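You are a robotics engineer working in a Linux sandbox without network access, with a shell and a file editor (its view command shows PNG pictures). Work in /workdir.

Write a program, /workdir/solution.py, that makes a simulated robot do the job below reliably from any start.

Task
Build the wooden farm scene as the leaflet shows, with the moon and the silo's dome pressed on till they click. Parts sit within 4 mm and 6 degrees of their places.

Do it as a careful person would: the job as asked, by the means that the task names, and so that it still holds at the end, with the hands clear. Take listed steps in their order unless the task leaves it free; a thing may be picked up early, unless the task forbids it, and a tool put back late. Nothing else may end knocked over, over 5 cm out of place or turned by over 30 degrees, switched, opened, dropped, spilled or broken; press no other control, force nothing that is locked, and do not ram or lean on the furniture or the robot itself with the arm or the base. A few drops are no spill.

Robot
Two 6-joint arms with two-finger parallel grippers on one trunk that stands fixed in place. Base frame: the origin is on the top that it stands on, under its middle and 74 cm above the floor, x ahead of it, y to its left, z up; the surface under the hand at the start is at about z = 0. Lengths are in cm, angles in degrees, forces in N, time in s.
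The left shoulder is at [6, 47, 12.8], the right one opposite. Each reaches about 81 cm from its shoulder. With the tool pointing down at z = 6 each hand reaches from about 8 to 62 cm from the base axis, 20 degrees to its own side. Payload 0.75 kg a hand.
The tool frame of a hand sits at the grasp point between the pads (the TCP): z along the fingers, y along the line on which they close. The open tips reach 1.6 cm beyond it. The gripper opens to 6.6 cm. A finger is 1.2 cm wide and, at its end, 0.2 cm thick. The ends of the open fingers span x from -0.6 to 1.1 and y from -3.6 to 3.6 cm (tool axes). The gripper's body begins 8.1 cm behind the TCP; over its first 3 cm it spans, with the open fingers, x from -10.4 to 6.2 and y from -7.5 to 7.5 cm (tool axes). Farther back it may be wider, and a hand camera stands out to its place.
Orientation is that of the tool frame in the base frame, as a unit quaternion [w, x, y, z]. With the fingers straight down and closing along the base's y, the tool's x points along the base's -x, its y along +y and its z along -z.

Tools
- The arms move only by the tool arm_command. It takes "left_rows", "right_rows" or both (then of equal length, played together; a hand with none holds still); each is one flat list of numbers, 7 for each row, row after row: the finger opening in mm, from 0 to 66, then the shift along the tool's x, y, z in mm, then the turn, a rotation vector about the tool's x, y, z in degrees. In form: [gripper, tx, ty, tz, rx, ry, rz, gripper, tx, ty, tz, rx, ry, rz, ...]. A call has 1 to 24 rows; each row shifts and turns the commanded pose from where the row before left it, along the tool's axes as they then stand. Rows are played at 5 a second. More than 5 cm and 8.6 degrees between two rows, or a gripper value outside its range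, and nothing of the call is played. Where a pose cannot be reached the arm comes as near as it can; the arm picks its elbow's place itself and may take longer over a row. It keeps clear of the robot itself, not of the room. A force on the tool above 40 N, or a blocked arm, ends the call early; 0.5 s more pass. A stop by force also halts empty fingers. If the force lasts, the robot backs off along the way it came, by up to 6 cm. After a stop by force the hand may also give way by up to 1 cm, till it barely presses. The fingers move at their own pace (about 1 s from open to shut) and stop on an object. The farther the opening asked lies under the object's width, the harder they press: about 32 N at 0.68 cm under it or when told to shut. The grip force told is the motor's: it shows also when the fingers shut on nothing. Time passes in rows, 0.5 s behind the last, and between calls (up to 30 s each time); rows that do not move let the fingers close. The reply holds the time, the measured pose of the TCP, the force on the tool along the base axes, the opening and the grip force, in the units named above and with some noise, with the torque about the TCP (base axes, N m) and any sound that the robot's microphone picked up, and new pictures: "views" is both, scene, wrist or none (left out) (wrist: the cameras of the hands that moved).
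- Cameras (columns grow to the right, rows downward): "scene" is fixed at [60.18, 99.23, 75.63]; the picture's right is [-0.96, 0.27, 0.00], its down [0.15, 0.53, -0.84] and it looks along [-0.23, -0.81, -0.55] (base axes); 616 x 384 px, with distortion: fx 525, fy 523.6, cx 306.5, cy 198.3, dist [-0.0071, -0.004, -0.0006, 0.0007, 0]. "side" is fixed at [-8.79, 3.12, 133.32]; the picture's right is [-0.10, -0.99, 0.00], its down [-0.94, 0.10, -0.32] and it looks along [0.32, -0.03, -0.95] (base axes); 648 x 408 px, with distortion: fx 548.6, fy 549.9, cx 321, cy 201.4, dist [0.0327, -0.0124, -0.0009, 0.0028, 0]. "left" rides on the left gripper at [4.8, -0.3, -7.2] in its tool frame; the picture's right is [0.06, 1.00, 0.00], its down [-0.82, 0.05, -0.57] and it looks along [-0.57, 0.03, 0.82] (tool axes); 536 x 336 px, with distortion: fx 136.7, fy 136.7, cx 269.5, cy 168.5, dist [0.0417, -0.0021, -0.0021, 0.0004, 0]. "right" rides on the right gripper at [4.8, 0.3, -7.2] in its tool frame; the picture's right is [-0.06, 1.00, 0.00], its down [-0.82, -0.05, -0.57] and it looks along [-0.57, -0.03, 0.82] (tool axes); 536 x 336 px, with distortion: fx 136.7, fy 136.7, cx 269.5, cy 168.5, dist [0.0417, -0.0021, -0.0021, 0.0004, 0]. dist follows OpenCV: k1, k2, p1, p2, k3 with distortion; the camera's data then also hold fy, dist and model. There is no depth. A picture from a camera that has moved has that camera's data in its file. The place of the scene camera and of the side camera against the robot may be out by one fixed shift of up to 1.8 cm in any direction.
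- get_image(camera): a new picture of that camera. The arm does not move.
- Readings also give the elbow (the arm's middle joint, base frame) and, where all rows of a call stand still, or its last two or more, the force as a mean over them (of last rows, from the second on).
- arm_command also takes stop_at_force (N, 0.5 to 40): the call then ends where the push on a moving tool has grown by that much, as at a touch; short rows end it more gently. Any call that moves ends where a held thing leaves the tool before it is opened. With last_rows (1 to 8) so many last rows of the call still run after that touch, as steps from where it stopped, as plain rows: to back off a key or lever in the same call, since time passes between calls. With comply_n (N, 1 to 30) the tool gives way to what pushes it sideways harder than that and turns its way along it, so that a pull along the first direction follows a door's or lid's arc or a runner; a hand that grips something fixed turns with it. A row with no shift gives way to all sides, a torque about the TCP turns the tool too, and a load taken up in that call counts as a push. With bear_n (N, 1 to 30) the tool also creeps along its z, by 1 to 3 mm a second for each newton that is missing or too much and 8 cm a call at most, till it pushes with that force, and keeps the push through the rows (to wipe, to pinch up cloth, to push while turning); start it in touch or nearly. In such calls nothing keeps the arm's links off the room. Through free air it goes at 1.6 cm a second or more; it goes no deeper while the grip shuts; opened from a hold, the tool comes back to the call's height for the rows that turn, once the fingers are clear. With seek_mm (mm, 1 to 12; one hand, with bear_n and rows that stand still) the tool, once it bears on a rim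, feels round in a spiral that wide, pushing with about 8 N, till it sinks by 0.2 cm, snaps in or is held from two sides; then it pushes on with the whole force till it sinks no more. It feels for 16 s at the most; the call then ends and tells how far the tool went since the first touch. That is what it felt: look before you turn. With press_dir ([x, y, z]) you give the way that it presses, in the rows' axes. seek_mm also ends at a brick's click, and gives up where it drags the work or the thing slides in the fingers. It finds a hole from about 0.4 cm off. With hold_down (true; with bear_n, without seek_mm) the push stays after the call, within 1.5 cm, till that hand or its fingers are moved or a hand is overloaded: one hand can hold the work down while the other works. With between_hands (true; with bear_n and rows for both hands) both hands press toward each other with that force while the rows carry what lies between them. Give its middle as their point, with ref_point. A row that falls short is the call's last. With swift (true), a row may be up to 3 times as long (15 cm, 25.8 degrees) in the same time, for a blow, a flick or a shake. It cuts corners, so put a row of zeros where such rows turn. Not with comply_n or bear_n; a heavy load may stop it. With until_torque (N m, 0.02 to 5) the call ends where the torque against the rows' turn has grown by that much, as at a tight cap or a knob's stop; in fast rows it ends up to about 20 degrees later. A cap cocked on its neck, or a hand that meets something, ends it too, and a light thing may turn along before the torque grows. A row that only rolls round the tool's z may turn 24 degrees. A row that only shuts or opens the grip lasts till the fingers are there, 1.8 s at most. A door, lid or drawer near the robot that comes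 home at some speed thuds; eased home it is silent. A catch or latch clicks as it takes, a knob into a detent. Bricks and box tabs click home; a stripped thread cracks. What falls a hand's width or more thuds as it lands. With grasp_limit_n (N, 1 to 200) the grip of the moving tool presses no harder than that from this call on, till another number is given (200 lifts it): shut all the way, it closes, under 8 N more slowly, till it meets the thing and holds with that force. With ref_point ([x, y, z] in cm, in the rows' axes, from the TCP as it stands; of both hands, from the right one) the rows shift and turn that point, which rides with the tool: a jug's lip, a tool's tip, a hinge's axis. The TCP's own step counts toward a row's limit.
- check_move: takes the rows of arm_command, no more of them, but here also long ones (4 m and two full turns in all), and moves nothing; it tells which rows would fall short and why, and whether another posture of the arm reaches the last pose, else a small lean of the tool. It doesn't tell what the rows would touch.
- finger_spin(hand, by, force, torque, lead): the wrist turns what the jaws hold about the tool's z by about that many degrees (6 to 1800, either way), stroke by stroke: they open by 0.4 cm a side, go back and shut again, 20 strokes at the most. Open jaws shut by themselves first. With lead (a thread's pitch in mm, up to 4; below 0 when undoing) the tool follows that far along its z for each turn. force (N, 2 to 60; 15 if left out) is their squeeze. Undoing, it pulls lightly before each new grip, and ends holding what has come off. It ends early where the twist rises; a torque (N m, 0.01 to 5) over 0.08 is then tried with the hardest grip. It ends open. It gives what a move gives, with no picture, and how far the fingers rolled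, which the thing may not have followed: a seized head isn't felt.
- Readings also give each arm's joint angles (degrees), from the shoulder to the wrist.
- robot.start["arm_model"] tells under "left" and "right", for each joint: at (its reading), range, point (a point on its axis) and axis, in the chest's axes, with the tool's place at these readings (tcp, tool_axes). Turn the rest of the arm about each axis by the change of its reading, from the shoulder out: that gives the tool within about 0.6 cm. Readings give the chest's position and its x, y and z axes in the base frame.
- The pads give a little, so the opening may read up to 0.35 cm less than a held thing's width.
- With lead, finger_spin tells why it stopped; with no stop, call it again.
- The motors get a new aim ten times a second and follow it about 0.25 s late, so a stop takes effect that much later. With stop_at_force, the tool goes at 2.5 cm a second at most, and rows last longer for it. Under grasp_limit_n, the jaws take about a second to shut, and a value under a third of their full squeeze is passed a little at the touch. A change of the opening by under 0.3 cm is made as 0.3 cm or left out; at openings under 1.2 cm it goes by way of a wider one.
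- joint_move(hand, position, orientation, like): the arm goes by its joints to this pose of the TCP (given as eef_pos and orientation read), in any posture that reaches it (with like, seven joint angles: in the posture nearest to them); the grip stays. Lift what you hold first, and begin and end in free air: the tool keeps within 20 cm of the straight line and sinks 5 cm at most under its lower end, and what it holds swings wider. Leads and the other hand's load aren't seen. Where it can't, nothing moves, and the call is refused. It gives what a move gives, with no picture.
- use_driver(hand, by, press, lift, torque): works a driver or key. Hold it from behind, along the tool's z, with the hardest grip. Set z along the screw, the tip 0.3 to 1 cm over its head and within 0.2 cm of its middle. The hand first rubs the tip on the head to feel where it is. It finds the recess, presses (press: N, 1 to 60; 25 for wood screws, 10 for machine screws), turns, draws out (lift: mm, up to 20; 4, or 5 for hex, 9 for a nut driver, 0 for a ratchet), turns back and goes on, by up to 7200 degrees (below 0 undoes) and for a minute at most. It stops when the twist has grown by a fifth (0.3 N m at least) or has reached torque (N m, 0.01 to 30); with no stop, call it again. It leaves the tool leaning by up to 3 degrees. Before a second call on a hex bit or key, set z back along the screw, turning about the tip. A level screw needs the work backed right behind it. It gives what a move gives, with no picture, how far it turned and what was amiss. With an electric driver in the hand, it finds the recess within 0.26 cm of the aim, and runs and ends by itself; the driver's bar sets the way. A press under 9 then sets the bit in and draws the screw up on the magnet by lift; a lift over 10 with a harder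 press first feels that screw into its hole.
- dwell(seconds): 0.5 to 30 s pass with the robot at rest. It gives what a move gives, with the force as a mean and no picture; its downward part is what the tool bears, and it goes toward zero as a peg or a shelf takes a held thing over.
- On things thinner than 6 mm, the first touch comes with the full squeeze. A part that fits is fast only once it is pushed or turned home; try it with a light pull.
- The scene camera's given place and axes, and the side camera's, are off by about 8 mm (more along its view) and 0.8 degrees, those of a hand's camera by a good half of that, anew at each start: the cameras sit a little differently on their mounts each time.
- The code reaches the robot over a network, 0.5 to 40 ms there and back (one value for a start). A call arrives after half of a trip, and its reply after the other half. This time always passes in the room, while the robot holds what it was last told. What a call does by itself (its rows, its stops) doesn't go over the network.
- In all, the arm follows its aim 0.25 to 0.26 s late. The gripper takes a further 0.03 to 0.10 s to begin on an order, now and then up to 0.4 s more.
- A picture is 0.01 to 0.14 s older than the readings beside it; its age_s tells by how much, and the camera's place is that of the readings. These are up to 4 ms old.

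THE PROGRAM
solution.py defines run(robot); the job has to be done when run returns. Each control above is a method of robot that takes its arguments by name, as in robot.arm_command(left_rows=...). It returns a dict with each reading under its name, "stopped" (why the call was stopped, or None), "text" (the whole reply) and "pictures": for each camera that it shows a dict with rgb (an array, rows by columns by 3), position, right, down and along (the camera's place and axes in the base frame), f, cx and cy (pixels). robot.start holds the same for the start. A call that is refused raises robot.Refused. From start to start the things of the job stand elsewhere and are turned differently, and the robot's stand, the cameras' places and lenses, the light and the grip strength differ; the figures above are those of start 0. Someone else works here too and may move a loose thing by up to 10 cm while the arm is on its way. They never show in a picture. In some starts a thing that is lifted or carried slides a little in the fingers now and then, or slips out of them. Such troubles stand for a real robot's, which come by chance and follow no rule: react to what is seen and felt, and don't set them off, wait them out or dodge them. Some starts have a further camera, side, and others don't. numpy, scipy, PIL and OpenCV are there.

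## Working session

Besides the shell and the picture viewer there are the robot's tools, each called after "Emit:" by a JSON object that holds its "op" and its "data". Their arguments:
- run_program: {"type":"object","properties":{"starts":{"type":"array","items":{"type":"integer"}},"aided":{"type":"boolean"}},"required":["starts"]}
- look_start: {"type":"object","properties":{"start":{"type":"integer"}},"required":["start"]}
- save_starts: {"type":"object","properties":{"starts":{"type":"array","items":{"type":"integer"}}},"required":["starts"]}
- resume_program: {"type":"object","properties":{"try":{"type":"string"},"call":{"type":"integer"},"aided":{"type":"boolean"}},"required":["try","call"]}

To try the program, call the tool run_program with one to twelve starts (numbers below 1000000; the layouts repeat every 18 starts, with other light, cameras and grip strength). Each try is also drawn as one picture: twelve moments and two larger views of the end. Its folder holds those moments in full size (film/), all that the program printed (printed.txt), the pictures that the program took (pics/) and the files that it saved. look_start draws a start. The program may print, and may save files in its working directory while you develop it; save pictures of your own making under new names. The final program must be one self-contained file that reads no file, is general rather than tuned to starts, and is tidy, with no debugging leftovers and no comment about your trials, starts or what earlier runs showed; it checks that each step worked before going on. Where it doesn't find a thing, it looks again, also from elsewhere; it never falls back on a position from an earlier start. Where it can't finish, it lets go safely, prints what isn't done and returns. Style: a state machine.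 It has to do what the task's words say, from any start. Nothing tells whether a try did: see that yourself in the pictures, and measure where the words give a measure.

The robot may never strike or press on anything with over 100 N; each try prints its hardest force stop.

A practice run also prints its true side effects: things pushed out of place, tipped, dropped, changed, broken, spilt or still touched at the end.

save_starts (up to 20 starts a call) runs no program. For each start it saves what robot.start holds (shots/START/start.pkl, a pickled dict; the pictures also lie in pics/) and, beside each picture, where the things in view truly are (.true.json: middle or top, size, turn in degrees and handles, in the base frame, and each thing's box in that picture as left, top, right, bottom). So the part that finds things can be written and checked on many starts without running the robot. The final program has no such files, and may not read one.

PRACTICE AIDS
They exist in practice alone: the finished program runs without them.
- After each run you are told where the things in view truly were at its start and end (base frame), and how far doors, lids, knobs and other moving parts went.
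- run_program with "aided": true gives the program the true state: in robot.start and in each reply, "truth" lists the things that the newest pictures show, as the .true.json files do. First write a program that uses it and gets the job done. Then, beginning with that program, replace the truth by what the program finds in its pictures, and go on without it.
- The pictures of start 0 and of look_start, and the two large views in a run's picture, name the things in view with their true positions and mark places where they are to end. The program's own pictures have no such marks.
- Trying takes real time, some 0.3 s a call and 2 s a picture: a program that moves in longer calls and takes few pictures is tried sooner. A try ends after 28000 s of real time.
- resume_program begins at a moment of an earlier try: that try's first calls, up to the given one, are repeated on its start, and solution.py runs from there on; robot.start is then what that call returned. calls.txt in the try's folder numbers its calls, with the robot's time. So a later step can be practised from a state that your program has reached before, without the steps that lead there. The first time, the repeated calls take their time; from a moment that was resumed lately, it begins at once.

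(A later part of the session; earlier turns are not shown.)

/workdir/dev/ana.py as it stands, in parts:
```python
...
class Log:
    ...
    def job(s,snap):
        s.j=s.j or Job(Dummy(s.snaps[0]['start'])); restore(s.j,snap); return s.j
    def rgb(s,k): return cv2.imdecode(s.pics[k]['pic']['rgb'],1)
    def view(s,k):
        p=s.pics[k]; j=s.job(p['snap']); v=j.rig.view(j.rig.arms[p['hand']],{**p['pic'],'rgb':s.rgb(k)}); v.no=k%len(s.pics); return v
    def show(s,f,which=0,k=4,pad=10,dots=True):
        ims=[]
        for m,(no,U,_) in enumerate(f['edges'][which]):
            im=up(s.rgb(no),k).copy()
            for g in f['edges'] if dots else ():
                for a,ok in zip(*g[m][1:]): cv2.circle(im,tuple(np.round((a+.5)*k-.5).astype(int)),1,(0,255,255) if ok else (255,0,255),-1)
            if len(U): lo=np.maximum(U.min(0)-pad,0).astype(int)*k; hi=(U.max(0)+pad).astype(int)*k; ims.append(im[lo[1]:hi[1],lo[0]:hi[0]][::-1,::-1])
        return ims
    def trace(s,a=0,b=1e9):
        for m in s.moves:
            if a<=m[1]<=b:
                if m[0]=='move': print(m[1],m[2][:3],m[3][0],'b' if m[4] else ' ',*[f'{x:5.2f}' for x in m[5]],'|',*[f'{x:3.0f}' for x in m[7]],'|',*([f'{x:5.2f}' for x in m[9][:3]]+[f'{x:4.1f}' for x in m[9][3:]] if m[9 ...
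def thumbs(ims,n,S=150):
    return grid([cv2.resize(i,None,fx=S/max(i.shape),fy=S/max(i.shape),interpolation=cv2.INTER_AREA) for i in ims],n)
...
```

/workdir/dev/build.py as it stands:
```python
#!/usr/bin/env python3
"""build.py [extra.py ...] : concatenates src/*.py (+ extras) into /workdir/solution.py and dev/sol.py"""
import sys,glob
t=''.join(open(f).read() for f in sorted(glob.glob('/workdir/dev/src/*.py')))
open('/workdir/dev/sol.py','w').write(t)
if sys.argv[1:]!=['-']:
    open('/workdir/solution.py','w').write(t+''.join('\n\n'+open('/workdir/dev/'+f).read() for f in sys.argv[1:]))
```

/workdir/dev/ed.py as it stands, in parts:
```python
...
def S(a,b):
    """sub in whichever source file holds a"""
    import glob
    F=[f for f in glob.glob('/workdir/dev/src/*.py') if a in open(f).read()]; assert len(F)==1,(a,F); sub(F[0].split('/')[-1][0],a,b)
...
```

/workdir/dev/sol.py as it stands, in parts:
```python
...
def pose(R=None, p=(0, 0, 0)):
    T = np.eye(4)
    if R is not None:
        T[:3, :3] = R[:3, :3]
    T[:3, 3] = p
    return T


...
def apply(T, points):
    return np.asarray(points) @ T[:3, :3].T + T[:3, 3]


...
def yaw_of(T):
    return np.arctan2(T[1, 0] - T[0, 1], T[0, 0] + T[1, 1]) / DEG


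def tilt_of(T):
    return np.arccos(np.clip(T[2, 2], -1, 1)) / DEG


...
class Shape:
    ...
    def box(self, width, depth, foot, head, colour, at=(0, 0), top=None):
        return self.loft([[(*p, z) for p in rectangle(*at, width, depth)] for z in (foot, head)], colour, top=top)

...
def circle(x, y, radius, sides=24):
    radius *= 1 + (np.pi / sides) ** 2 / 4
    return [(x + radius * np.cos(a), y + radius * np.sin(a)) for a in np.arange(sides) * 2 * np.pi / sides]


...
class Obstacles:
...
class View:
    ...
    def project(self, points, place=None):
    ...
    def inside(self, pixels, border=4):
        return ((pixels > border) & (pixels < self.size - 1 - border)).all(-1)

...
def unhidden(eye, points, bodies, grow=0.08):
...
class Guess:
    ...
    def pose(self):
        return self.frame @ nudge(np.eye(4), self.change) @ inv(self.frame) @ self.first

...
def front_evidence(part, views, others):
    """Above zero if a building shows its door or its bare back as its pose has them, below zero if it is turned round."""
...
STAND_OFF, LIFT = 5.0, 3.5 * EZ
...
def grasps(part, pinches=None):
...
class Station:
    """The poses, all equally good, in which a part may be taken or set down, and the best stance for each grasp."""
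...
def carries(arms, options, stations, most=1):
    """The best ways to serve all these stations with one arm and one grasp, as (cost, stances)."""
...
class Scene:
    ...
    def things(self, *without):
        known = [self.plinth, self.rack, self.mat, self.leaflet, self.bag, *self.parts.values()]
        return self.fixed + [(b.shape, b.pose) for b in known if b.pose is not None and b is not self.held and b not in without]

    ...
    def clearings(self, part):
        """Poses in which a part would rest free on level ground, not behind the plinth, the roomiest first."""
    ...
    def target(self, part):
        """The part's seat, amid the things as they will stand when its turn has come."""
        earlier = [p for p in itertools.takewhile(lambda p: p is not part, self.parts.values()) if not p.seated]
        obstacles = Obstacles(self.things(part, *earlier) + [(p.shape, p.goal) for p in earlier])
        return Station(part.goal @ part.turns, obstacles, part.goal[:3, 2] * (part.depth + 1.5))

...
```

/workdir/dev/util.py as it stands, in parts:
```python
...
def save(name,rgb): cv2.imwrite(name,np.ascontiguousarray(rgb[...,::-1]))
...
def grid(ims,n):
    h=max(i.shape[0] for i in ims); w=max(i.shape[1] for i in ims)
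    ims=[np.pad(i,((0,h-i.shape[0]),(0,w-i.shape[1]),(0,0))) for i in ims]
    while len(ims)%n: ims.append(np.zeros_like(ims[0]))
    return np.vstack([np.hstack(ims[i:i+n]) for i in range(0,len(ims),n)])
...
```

View /tmp/a.png

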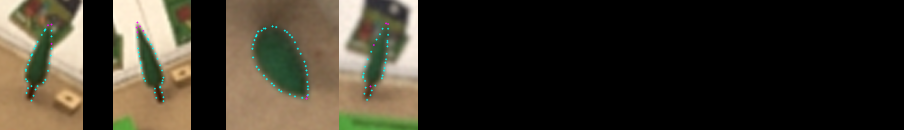

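Emit:
{"op": "run_program", "data": {"starts": [36,37,39,41], "aided": true}}

```text
start 36: the program ran to its end; ended at 2499 s after 2048 calls; force stops 2, the hardest at 40 N; side effects: none; picture: runs/026_start36/film.png
truly, at the start (base frame, cm): farm plinth middle [30.0, -2.0, 2.5], turned -90.0 degrees; night sky panel middle [46.6, 25.0, 8.4], turned -90.0 degrees; wide hill middle [39.5, 25.0, 5.3], turned -90.0 degrees; dark green hill middle [33.0, 31.5, 3.7], turned -90.0 degrees; ploughed hill middle [33.0, 18.5, 3.4], turned -90.0 degrees; picket fence middle [26.5, 31.0, 2.6], turned -90.0 degrees; picket fence middle [26.5, 20.0, 2.6], turned -90.0 degrees; wooden cow middle [20.0, 25.4, 3.0], turned -90.0 degrees; tall fir middle [46.6, -12.7, 5.0], turned 48.0 degrees; short fir middle [42.6, -41.9, 4.0], turned 111.0 degrees; short fir middle [33.8, -35.8, 4.0], turned 10.0 degrees; autumn tree middle [52.7, -31.8, 1.1], turned 115.0 degrees; wooden barn middle [44.3, -1.8, 2.8], turned -126.0 degrees; barn roof middle [28.0, -22.0, 2.1], turned -90.0 degrees; wooden house middle [41.1, -24.8, 3.0], turned -169.0 degrees; house roof middle [22.0, -30.6, 2.1], turned -144.0 degrees
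truly, at the end (base frame, cm): farm plinth middle [30.5, -1.5, 2.5], turned -92.0 degrees; night sky panel middle [37.6, -1.8, 9.6], turned -92.0 degrees; wide hill middle [35.8, -1.7, 6.6], turned -92.0 degrees; dark green hill middle [33.1, 31.6, 3.7], turned -90.0 degrees; ploughed hill middle [33.5, -7.1, 4.7], turned -92.0 degrees; picket fence middle [23.3, 6.3, 3.9], turned 88.0 degrees; picket fence middle [26.5, 20.1, 2.6], turned -90.0 degrees; wooden cow middle [23.4, -1.0, 4.5], turned -92.0 degrees; tall fir middle [30.7, -11.5, 6.3], turned -7.0 degrees; short fir middle [26.3, 8.7, 5.3], turned -174.0 degrees; short fir middle [25.5, -11.2, 5.3], turned 58.0 degrees; autumn tree middle [26.0, -0.7, 5.1], turned 29.0 degrees; wooden barn middle [30.0, 4.8, 5.4], turned -96.0 degrees; barn roof middle [30.0, 4.7, 8.3], turned -96.0 degrees; wooden house middle [28.9, -6.6, 5.6], turned -92.0 degrees; house roof middle [28.9, -6.6, 8.7], turned -93.0 degrees

start 37: the program ran to its end; ended at 1529 s after 1465 calls; force stops 0; side effects: farm house is still touched; picture: runs/026_start37/film.png
truly, at the start (base frame, cm): farm plinth middle [35.0, 3.0, 2.5], turned -90.0 degrees; night sky panel middle [51.6, 30.0, 8.4], turned -90.0 degrees; wide hill middle [44.5, 30.0, 5.3], turned -90.0 degrees; dark green hill middle [38.0, 36.5, 3.7], turned -90.0 degrees; ploughed hill middle [38.0, 23.5, 3.4], turned -90.0 degrees; picket fence middle [31.5, 36.0, 2.6], turned -90.0 degrees; picket fence middle [31.5, 25.0, 2.6], turned -90.0 degrees; wooden cow middle [25.0, 30.4, 3.0], turned -90.0 degrees; tall fir middle [51.4, -7.1, 5.0], turned 158.0 degrees; short fir middle [54.8, -36.4, 4.0], turned -83.0 degrees; short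 fir middle [42.4, -23.1, 4.0], turned -75.0 degrees; autumn tree middle [44.2, -36.6, 3.3], turned -132.0 degrees; wooden barn middle [37.4, -17.2, 2.8], turned -78.0 degrees; barn roof middle [28.9, -36.5, 2.1], turned 80.0 degrees; wooden house middle [55.8, -30.9, 2.9], turned 100.0 degrees; house roof middle [31.1, -28.4, 2.1], turned 6.0 degrees
truly, at the end (base frame, cm): farm plinth middle [36.5, 2.9, 2.5], turned -85.0 degrees; night sky panel middle [43.9, 3.4, 9.7], turned -85.0 degrees; wide hill middle [41.7, 3.3, 6.6], turned -85.0 degrees; dark green hill middle [38.0, 36.4, 3.7], turned -90.0 degrees; ploughed hill middle [40.1, -2.3, 4.7], turned -85.0 degrees; picket fence middle [31.5, 35.9, 2.6], turned -90.0 degrees; picket fence middle [31.5, 24.9, 2.6], turned -90.0 degrees; wooden cow middle [25.0, 30.3, 3.0], turned -90.0 degrees; tall fir middle [51.4, -7.2, 5.0], turned 159.0 degrees; short fir middle [54.8, -36.5, 4.0], turned -83.0 degrees; short fir middle [42.4, -23.2, 4.0], turned -75.0 degrees; autumn tree middle [44.2, -36.7, 3.3], turned -132.0 degrees; wooden barn middle [37.4, -17.3, 2.8], turned -78.0 degrees; barn roof middle [28.9, -36.6, 2.1], turned 80.0 degrees; wooden house middle [33.3, -2.8, 6.9], turned 90.0 degrees; house roof middle [31.1, -28.5, 2.1], turned 6.0 degrees
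Stopped because the house does not go in. Not done: house, silo, barn, house roof, dome, barn roof, tall fir, left fir, right fir, autumn tree, cow, left fence, right fence.

start 39: the program ran to its end; ended at 1664 s after 1233 calls; force stops 0; side effects: none; picture: runs/026_start39/film.png
truly, at the start (base frame, cm): farm plinth middle [35.0, 3.0, 2.5], turned -90.0 degrees; night sky panel middle [51.6, 30.0, 8.4], turned -90.0 degrees; wide hill middle [44.5, 30.0, 5.3], turned -90.0 degrees; dark green hill middle [38.0, 36.5, 3.7], turned -90.0 degrees; ploughed hill middle [38.0, 23.5, 3.4], turned -90.0 degrees; picket fence middle [31.5, 36.0, 2.6], turned -90.0 degrees; picket fence middle [31.5, 25.0, 2.6], turned -90.0 degrees; wooden cow middle [25.0, 30.4, 3.0], turned -90.0 degrees; tall fir middle [50.5, -13.1, 5.0], turned 31.0 degrees; short fir middle [54.3, -36.2, 4.0], turned 101.0 degrees; short fir middle [46.6, -34.1, 4.0], turned 43.0 degrees; autumn tree middle [34.7, -31.0, 3.3], turned -156.0 degrees; wooden barn middle [41.1, -13.7, 2.8], turned 12.0 degrees; barn roof middle [31.6, -13.5, 2.1], turned -15.0 degrees; wooden house middle [53.6, -22.7, 3.0], turned 105.0 degrees; house roof middle [32.3, -36.8, 2.1], turned 81.0 degrees
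truly, at the end (base frame, cm): farm plinth middle [35.0, 3.0, 2.5], turned -90.0 degrees; night sky panel middle [42.5, 3.0, 9.7], turned -90.0 degrees; wide hill middle [40.3, 3.0, 6.6], turned -90.0 degrees; dark green hill middle [38.0, 36.5, 3.7], turned -90.0 degrees; ploughed hill middle [38.2, -2.5, 4.7], turned -90.0 degrees; picket fence middle [27.4, 10.5, 3.9], turned 90.0 degrees; picket fence middle [27.5, -4.5, 3.9], turned -90.0 degrees; wooden cow middle [27.8, 3.4, 4.3], turned -90.0 degrees; tall fir middle [35.6, -7.0, 6.3], turned 37.0 degrees; short fir middle [30.4, 13.0, 5.3], turned -169.0 degrees; short fir middle [30.4, -7.0, 5.3], turned 79.0 degrees; autumn tree middle [31.4, 1.8, 4.5], turned 86.0 degrees; wooden barn middle [34.2, 9.2, 5.4], turned -90.0 degrees; barn roof middle [34.2, 9.2, 8.3], turned -91.0 degrees; wooden house middle [33.6, -2.2, 5.6], turned -89.0 degrees; house roof middle [33.6, -2.2, 8.7], turned -89.0 degrees

start 41: the program ran to its end; ended at 1615 s after 1154 calls; force stops 0; side effects: none; picture: runs/026_start41/film.png
truly, at the start (base frame, cm): farm plinth middle [34.7, 1.5, 2.5], turned -89.0 degrees; night sky panel middle [51.0, 28.8, 8.4], turned -89.0 degrees; wide hill middle [43.8, 28.7, 5.3], turned -89.0 degrees; dark green hill middle [37.2, 35.1, 3.7], turned -89.0 degrees; ploughed hill middle [37.4, 22.1, 3.4], turned -89.0 degrees; picket fence middle [30.7, 34.5, 2.6], turned -89.0 degrees; picket fence middle [30.9, 23.5, 2.6], turned -89.0 degrees; wooden cow middle [24.3, 28.7, 3.0], turned -89.0 degrees; tall fir middle [42.7, -17.1, 5.0], turned -56.0 degrees; short fir middle [41.4, -36.0, 4.0], turned 4.0 degrees; short fir middle [56.9, -39.2, 1.2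], turned 144.0 degrees; autumn tree middle [48.1, -34.1, 3.3], turned -17.0 degrees; wooden barn middle [51.2, -12.3, 2.8], turned 100.0 degrees; barn roof middle [26.7, -23.2, 2.1], turned -170.0 degrees; wooden house middle [38.7, -24.9, 3.0], turned -18.0 degrees; house roof middle [32.3, -37.4, 2.1], turned -163.0 degrees
truly, at the end (base frame, cm): farm plinth middle [34.7, 1.6, 2.5], turned -89.0 degrees; night sky panel middle [42.1, 1.7, 9.7], turned -89.0 degrees; wide hill middle [40.0, 1.7, 6.6], turned -89.0 degrees; dark green hill middle [37.2, 35.1, 3.7], turned -89.0 degrees; ploughed hill middle [38.0, -3.9, 4.7], turned -89.0 degrees; picket fence middle [27.0, 8.9, 3.9], turned -89.0 degrees; picket fence middle [27.2, -6.0, 3.9], turned -89.0 degrees; wooden cow middle [27.5, 1.8, 4.3], turned -89.0 degrees; tall fir middle [35.4, -8.4, 6.3], turned -24.0 degrees; short fir middle [29.9, 11.5, 5.3], turned 89.0 degrees; short fir middle [56.9, -39.2, 1.2], turned 144.0 degrees; autumn tree middle [31.1, 0.3, 4.5], turned 51.0 degrees; wooden barn middle [48.5, -2.8, 2.8], turned 98.0 degrees; barn roof middle [26.7, -23.2, 2.1], turned -170.0 degrees; wooden house middle [33.4, -3.6, 5.6], turned -90.0 degrees; house roof middle [33.4, -3.7, 8.7], turned -89.0 degrees
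```

```bash
cd /workdir/dev && ./b | cut -c1-1300
```

```text
026_start36 bar:aside sky:l2 moo:r1 wh:l2 ph:lr1 <441 PLAN green hill no hand can bring the green hill to its place> <447 PLAN green hill no hand can bring the green hill to its place> <453 PLAN green hill no hand can bring the green hill to its place> <459 PLAN green hill no hand can bring the green hill to its place> <459 SKIP green hill> hou:r2 sil:r1 bar:r6 hrf:r2 <790 NB snap at -1.90> dom:r1(0.86 0.06 6.23) <801 CHECK dome the dome does not sit right> <968 STOPPED 977 stopped in row 1 (right hand): the force on the tool passe> <968 PRESS dome the right arm was stopped on its way> <1189 STOPPED 1190 stopped in row 1 (right hand): the force on the tool pass> <1189 PRESS dome the right arm was stopped on its way> <1197 LOCATE dome the dome is not where it was> <1197 SKIP dome> brf:r26 tfr:r1 lfr:r1(0.58 0.31 1.96) rfr:r2 <1478 STOPPED 1666 stopped in row 1 (right hand): the held thing left the to> <1478 INSERT autumn tree the right arm was stopped on its way> <1673 LOCATE autumn tree the autumn tree is not where it was> <1683 SURVEY autumn tree a part is not found> <1767 SURVEY autumn tree a part is not found> <1767 SKIP autumn tree> cow:l25 <2040 RELEASE left fence the left arm cannot reach there> <2045 LOCATE left fence the left fence cannot be seen well> <2048 LOCATE left f
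026_start37 sky:l2 moo:r7(0.80 0.07 3.61) wh:l4 ph:lr1 <511 PLAN green hill no hand can bring the green hill to its place> <517 PLAN green hill no hand can bring the green hill to its place> <523 PLAN green hill no hand can bring the green hill to its place> <529 PLAN green hill no hand can bring the green hill to its place> <529 SKIP green hill> <591 INSERT house the house does not go in> <826 INSERT house the house does not go in> <1038 INSERT house the house does not go in> <1262 INSERT house the house does not go in> calls 1465
026_start39 sky:l1 moo:r1(0.84 0.08 4.01) wh:l1 ph:lr2 <384 PLAN green hill no hand can bring the green hill to its place> <390 PLAN green hill no hand can bring the green hill to its place> <396 PLAN green hill no hand can bring the green hill to its place> <402 PLAN green hill no hand can bring the green hill to its place> <402 SKIP green hill> hou:r2 sil:r1 bar:r2 hrf:r3 <712 NB snap at -2.00> dom:r1(0.90 0.06 4.29) brf:r2 tfr:r1 lfr:r3 rfr:r1 at:r2(0.83 0.21 1.44) cow:l1 lfe:l1 rfe:l1 calls 1233
026_start41 bar:aside <108 PICK barn the barn is not where it was> <112 LOCATE barn the barn is not where it was> <125 PLAN barn no hand can bring the barn to its place> <131 PLAN barn no hand can bring the barn to its place> <131 SKIP barn> sky:l1 moo:r2(0.70 0.09 3.79) wh:lr1 ph:lr1 <464 PLAN green hill no hand can bring the green hill to its place> <470 PLAN green hill no hand can bring the green hill to its place> <476 PLAN green hill no hand can bring the green hill to its place> <482 PLAN green hill no hand can bring the green hill to its place> <482 SKIP green hill> hou:r2 sil:r8 hrf:r1 <769 NB snap at -2.00> dom:r1(0.85 0.10 4.07) tfr:r1 lfr:r1 <910 PLAN right fir no hand can bring the right fir to its place> <916 PLAN right fir no hand can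 bring the right fir to its place> <922 PLAN right fir no hand can bring the right fir to its place> <928 PLAN right fir no hand can bring the right fir to its place> <928 SKIP right fir> at:r1 cow:l1 lfe:l1 rfe:l1 calls 1154
```

```bash
cd /workdir/dev && python3 - <<'EOF'
from ana import *
L=Log('026_start39'); ims=[]
K=[k for k,p in enumerate(L.pics) if p['hand']=='left' and p['calls']<420]
W=L.job(L.snaps[-1]).scene.rack.pose; sc=[]
for k in K:
    v=L.view(k); P=apply(W,[(-45,y,z) for y in (-20,0,20) for z in (0,20)]); sc.append(((v.inside(v.project(P))&unhidden(v.pose[:3,3],P,v.screens)).sum(),k))
for _,k in sorted(sc)[-2:]:
    v=L.view(k); im=L.rgb(k).copy()
    for P,c in ((np.linspace((-35,-40,0),(-35,30,0),36),(255,0,0)),(np.linspace((-35,13,0),(-75,13,0),9),(0,0,255))):
        for u in v.project(apply(W,P)): cv2.circle(im,tuple(u.round().astype(int)),1,c,-1)
    ims.append(im[::-1,::-1])
save('/tmp/a.png',grid(ims,2))
EOF
./n 026_start37 | awk '/== LOCATE house call/,/SETBACK INSERT/' | grep -v "^== [CPIRH]" | cut -c1-110 | awk 'NR<12 || /^hop/' | head -24
```

```text
== LOCATE house call 529 cpu 60
located 0.82 [ 0.14 0.06 -0.14 0.25 -0.53 -1.69]
plan right left False 4.60 9.32 5.40 6.40
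again 0.85 93.54 105.25 [-0.05 0.04 -0.01 0.12 0.22 0.08]
grip 3.12 33.50 [ 0.2 0.08 0.54 -0.45 -0.06 0.39]
in hand 0.75 165.25 [-0.05 0. -0.11 -0.43 -0.42 -0.12]
again 0.82 81.13 94.50 [ 0.13 -0.17 0. 0.37 -0.03 0.74]
grip 4.10 32.60 [-0.01 0. 0.05 -0.19 -0.06 -0.04]
in hand 0.76 174.25 [-0.07 -0.04 0.09 0.02 0.06 0.03]
measure 0.72 [ 0.05 -0.05 -0.09 0.09 -0.14 0.1 ] 0.91 [ 0.07 0.04 -0.05 0.07 -0.14 -0.14]
hop [0.15 0.18 0.77] [0.2 0.6 0.37]
hop [-0.06 0.26 0.12] [-0.06 0.25 0.12]
hop [ 0.42 -1.39 -0.28] [ 0.48 -1.27 -0.23]
hop [0.04 0.44 0.68] [0.05 0.43 0.32]
hop [-0.03 0.09 0.13] [0.14 0.15 0.11]
hop [-0. -0.04 0.14] [-0.01 -0.08 -0.02]
hop [-0.06 0.04 0.1 ] [ 0.04 0.08 -0.2 ]
hop [ 0.11 -0.02 0.17] [ 0.18 -0.06 -0.37]
hop [-0.09 -0.04 -0.02] [ 0.04 -0.04 -0.03]
hop [-0.11 0.02 0.07] [ 0.05 0.12 -0.48]
hop [ 0.01 0.05 -0.06] [ 0.08 0.04 -0.09]
hop [-0.16 -0.01 0.21] [-0.05 0.09 -0.34]
hop [ 0.1 -0.14 0.2 ] [ 0.17 -0.14 -0.44]
hop [-0.08 -0.02 0.04] [-0.02 0.04 -0.43]
```

View /tmp/a.png

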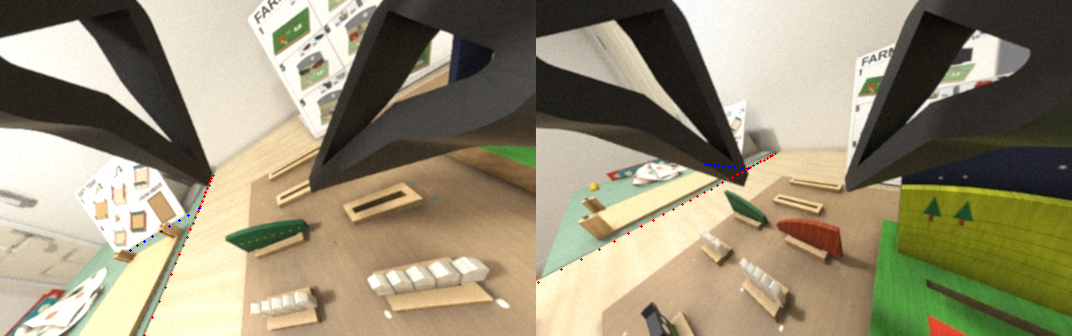

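```bash
cd /workdir/dev && python3 - <<'EOF'
from ed import *
S('.box(30, 55, 0, 40, "white", (-50, 5))','\n    leaflet.box(30, 70, 0, 7, "white", (-50, 0)).box(30, 24, 0, 30, "white", (-60, 22))')
EOF
python3 build.py -; python3 - <<'EOF'
from ana import *
L=Log('026_start37'); L.trace(585,612)
F=[f for f in L.fits if f['part']=='house']
f=[f for f in F if f['by']=='locate'][0]; V=[L.view(e[0]) for e in f['edges'][0]]; S=L.j.scene; p=S.parts['house']; p.pose=f['poses'][0]; print([front_evidence(p,[v],S.things(p)) for v in V],yaw_of(p.pose))
ims=L.show(f)+L.show([f for f in F if f['by']=='measure'][1],pad=60,k=2)
save('/tmp/a.png',thumbs(ims,4,280))
EOF
```

```text
588 CAR l   -0.05 -0.09 -0.06 |  -7  16   0 |  0.41 -2.06  4.06 -6.7 -4.2  5.7
589 CAR l   -0.05  0.01  0.09 |  -9  18   0 | -0.01  0.04  4.01 -0.1  0.3 -0.2
590 CAR l   -0.03 -0.09  0.17 |  11 -21   0 | -0.09  0.05  2.94  0.2 -0.0  0.0
591 CAR l    0.04  0.07 -0.24 |   2  -2   4 |  0.09 -0.04  2.64  0.0 -0.5  0.0
593 INS r   -0.08  0.09  0.07 |   1  -3   4 |
594 INS r    0.03 -0.08 -0.00 |  -2  -2   3 |
597 INS l    0.06  0.02 -0.05 |  -5  11   3 | -0.00 -0.06  1.90 -0.1  0.3  0.2
598 INS l    0.03  0.04 -0.34 |   8 -17   5 |  0.06 -0.01  1.89  0.2 -0.3  0.0
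599 INS l   -0.04  0.07 -0.44 |   8 -16   6 |  0.11  0.04  1.89  0.2 -0.7 -0.1
600 INS l   -0.00  0.04 -0.44 |   6 -14   8 |  0.11  0.04  1.90  0.6 -1.1 -0.1
601 INS l   -0.02  0.06 -0.44 |   4 -11  12 |  0.11  0.05  1.90  0.7 -1.2 -0.1
602 INS l   -0.03  0.06 -0.45 |   3 -10  14 |  0.12  0.06  1.90  0.9 -1.5 -0.3
603 INS l   -0.03  0.06 -0.46 |  -2   4   9 |  0.13  0.07  1.91  1.1 -1.9 -0.3
604 INS l   -0.06  0.08 -0.45 |   3  -7  18 |  0.13  0.10  1.90  1.2 -1.9 -0.2
605 INS l   -0.12  0.08 -0.42 |   3  -8  20 |  0.15  0.17  1.87  1.4 -2.1 -0.3
606 INS l   -0.11  0.08 -0.43 |  -1   2  19 |  0.15  0.18  1.87  1.6 -2.2 -0.3
607 INS l b -0.38  0.03 -0.66 |   2  -4  28 |  0.20  0.60  1.47  2.3 -2.6 -0.4
608 INS l b  0.03 -0.20  0.75 |  -2   5   2 | -0.03  0.54  1.45  1.9 -2.1 -0.2
611 INS l   -0.25 -0.06 -0.08 |   6 -11  12 | -0.08  0.25  1.93  0.0  0.3  0.1
612 INS l   -0.21 -0.09 -0.37 |   5  -9  15 | -0.08  0.24  1.92  0.5 -0.3  0.4
[np.float64(-0.30686371972555027), np.float64(-0.20588679410737934)] 81.42727106038558
```

View /tmp/a.png

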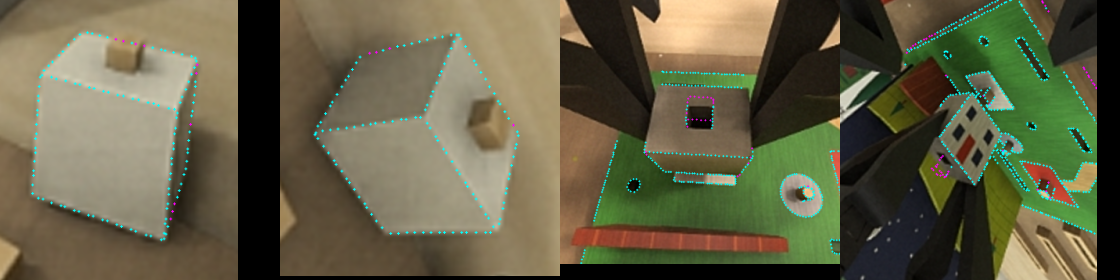

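```bash
cd /workdir/dev && for p in "barn roof" "autumn tree" cow; do ./n 026_start36 | awk "/== LOCATE $p call/,/SETBACK|^CHECK/" | grep -v "^== [CPRH]" | cut -c1-130 | awk 'NR<11 || /^hop/' | head -17; done; python3 - <<'EOF'
from ana import *
L=Log('026_start36'); ims=[]
for n in ('barn roof','autumn tree','cow'):
    F=[f for f in L.fits if f['part']==n and f['by']=='measure']; ims+=L.show(F[3],pad=28,k=3)
save('/tmp/a.png',thumbs(ims,3,330))
EOF
```

```text
== LOCATE barn roof call 1207 cpu 93
located 0.89 [ 0.3 0.21 0.05 0.41 0.44 -0.53]
plan right right False 1.99 8.33 6.20 6.20
again 0.92 96.70 106.00 [ 0.01 -0.03 -0. -0.08 0.07 0.02]
grip 3.88 32.60 [-0.07 0.06 0.02 -0.13 -0.21 -0.34]
== INSERT barn roof call 1236 cpu 94
in hand 0.65 171.50 [-0.01 -0.05 0.08 -0.35 -0.09 0.34]
measure 0.62 [ 0.01 -0.04 -0.02 -0.68 0.59 0.23] 0.59 [-0.7 0.42 0.07 -0.39 -0.68 -5.12]
hop [ 0.08 -0.08 -0.03] [ 0.02 0.06 -0.88]
measure 0.69 [-0.01 0.07 0.25 0.38 0.12 0.05] 0.72 [-0.09 0.05 0.05 -0.03 0.11 1.44]
== LOCATE autumn tree call 1445 cpu 107
located 0.74 [ 0.02 0.08 -0.33 0.12 -0.04 0.88]
plan right right False 2.17 18.37 5.00 5.00
again 0.82 44.75 45.00 [ 0.05 0.01 -0.06 0.01 -0.02 0.56]
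grip 2.58 33.40 [ 0.05 -0.34 -0.59 0.75 -0.79 0.53]
== INSERT autumn tree call 1478 cpu 110
in hand 0.59 73.00 [ 0.49 -0.02 -0.18 0.13 -17.7 -0.03]
measure 0.60 [ 0.08 -0.01 0.01 0.15 -3.08 -0.03] 0.76 [-0.16 -0.01 -0.13 -0.5 -0.48 -0.1 ]
hop [-0.05 0. 0.13] [-0.23 0.06 0.07]
in hand 0.75 69.00 [-0.1 -0.01 0.02 -0.11 2.63 -0.01]
hop [-0. 0.07 0.25] [-0.25 0.16 0.16]
hop [-0.07 0.18 0.49] [-0.29 0.51 0.36]
hop [-0.04 -0.03 0.16] [-0.29 0.08 0.08]
hop [-0.05 -0.04 0.3 ] [-0.26 0.06 0.13]
hop [0.07 0.07 0.2 ] [-0.01 0.1 0.18]
hop [-0.01 -0.05 0.23] [-0.28 -0.02 0.11]
hop [0.05 0.03 0.09] [-0.08 0.02 -0.05]
== LOCATE cow call 1846 cpu 143
located 0.65 [-0.07 -0.04 0.09 -0.07 -0.54 0.62]
plan left left False 1.62 0.66 2.80 2.80
again 0.76 54.46 57.75 [-0.01 0. 0.01 0.06 0.02 -0.11]
grip 0.48 33.20 [-0.04 -0.02 0.1 0.21 -0.18 0.18]
== INSERT cow call 1873 cpu 144
in hand 0.49 105.25 [ 0.02 -0.03 0.01 -0.25 -0.81 -0.3 ]
measure 0.46 [ 0.02 -0.03 -0.09 -0.34 -0.61 -0.27] 0.61 [ 0. 0.03 -0.05 0.41 0.15 0.16]
hop [ 0.05 -0.08 0.13] [ 0.11 -0.02 -0.04]
in hand 0.49 105.00 [-0.05 0.01 0.11 -0.3 0.05 -0. ]
hop [-0.08 0.02 0.21] [-0.1 -0.01 0.03]
hop [0.06 0.03 0.15] [ 0.24 -0.02 -0.63]
hop [-0.04 0.01 0.2 ] [ 0.14 0.01 -0.11]
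hop [-0. 0.09 0.2 ] [ 0.14 0.05 -0.06]
hop [ 0.03 -0.08 0.08] [ 0.14 0.01 -0.22]
hop [-0.07 -0.01 0.02] [-0. 0.04 -0.04]
hop [-0.14 -0. -0.1 ] [-0.03 0.02 -0.1 ]
```

View /tmp/a.png

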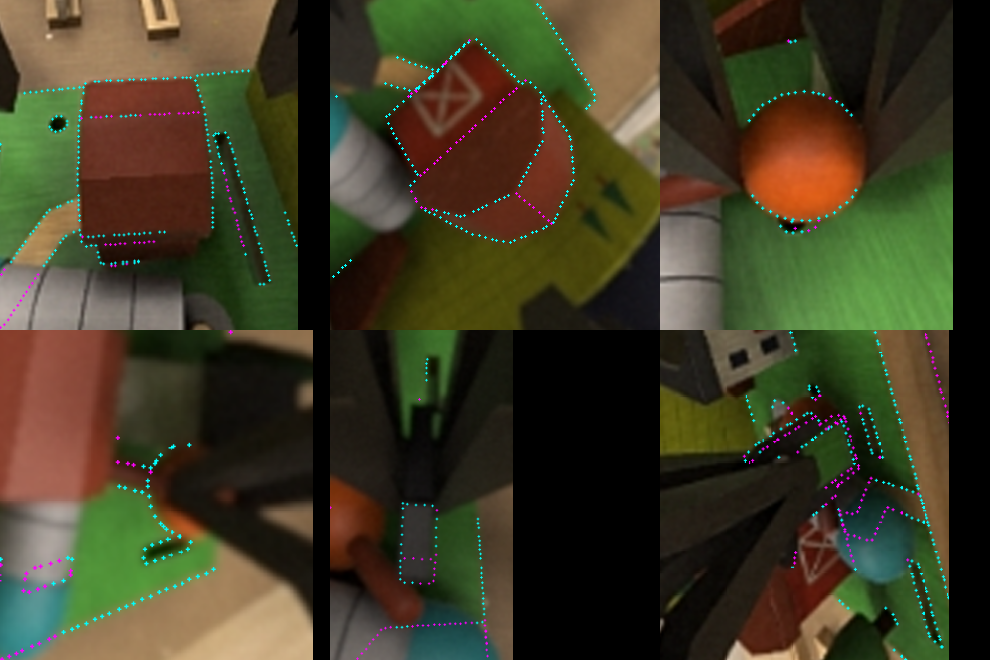

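```bash
cd /workdir/dev && cat >> ana.py <<'EOF'
def why(j,p=None):
    S=j.scene; p=p or j.part; t=S.target(p); o=grasps(p); f=lambda st:[(round(float(c),1),s[0].arm.hand[0],round(180-tilt_of(s[0].tool))) for c,s in carries(j.arms,o,[st],2)]
    print(p.name,p.centre,'tilt',round(tilt_of(p.pose)),'axis',p.pose[:3,2],'take',f(Station(p.pose@p.turns,Obstacles(S.things(p)),LIFT)),'put',f(t),'clearings',len(S.clearings(p)))
    for n,b in dict(bag=S.bag,leaflet=S.leaflet,mat=S.mat,rack=S.rack).items(): print(' without',n,f(Station(p.pose@p.turns,Obstacles(S.things(p,b)),LIFT)),end='')
    print(' free',f(Station(p.pose@p.turns,Obstacles(S.fixed),LIFT)))
EOF
python3 - <<'EOF'
from ana import *
L=Log('026_start41')
for n in ('barn','right fir'):
    j=L.job([s for s in L.snaps if s['state']=='PLAN' and s['part']==n][-1]); why(j)
f=[f for f in L.fits if f['part']=='right fir' and f['by']=='locate'][0]; ims=[]
for no,*_ in f['edges'][0]:
    v=L.view(no); im=L.rgb(no).copy(); S=L.j.scene
    for u in v.project(apply(S.bag.pose,np.vstack([S.bag.shape.solids[0].skin,S.leaflet.shape.solids[0].skin]))): cv2.circle(im,tuple(u.round().astype(int)),1,(0,255,255),-1)
    ims.append(im[::-1,::-1])
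save('/tmp/a.png',grid(ims,2))
EOF
```

```text
barn [49.09 -2.49  2.24] tilt 90 axis [ 0.99  0.14 -0.  ] take [(1.7, 'r', 27), (1.7, 'r', 36)] put [(1.8, 'l', 36), (1.8, 'l', 36)] clearings 96
 without bag [(1.7, 'r', 27), (1.7, 'r', 36)] without leaflet [(1.7, 'r', 27), (1.7, 'r', 36)] without mat [(1.6, 'r', 27), (1.7, 'r', 36)] without rack [(1.7, 'r', 27), (1.7, 'r', 36)] free [(1.6, 'r', 54), (1.7, 'r', 54)]
right fir [ 57.07 -38.96   1.1 ] tilt 103 axis [ 0.73  0.65 -0.23] take [(2.8, 'r', 14), (3.0, 'r', 13)] put [(0.7, 'r', 9), (0.7, 'r', 9)] clearings 96
 without bag [(2.8, 'r', 14), (2.8, 'r', 14)] without leaflet [(2.8, 'r', 14), (3.0, 'r', 13)] without mat [(2.2, 'r', 4), (2.2, 'r', 5)] without rack [(2.8, 'r', 14), (3.0, 'r', 13)] free [(2.3, 'r', 32), (2.4, 'r', 41)]
```

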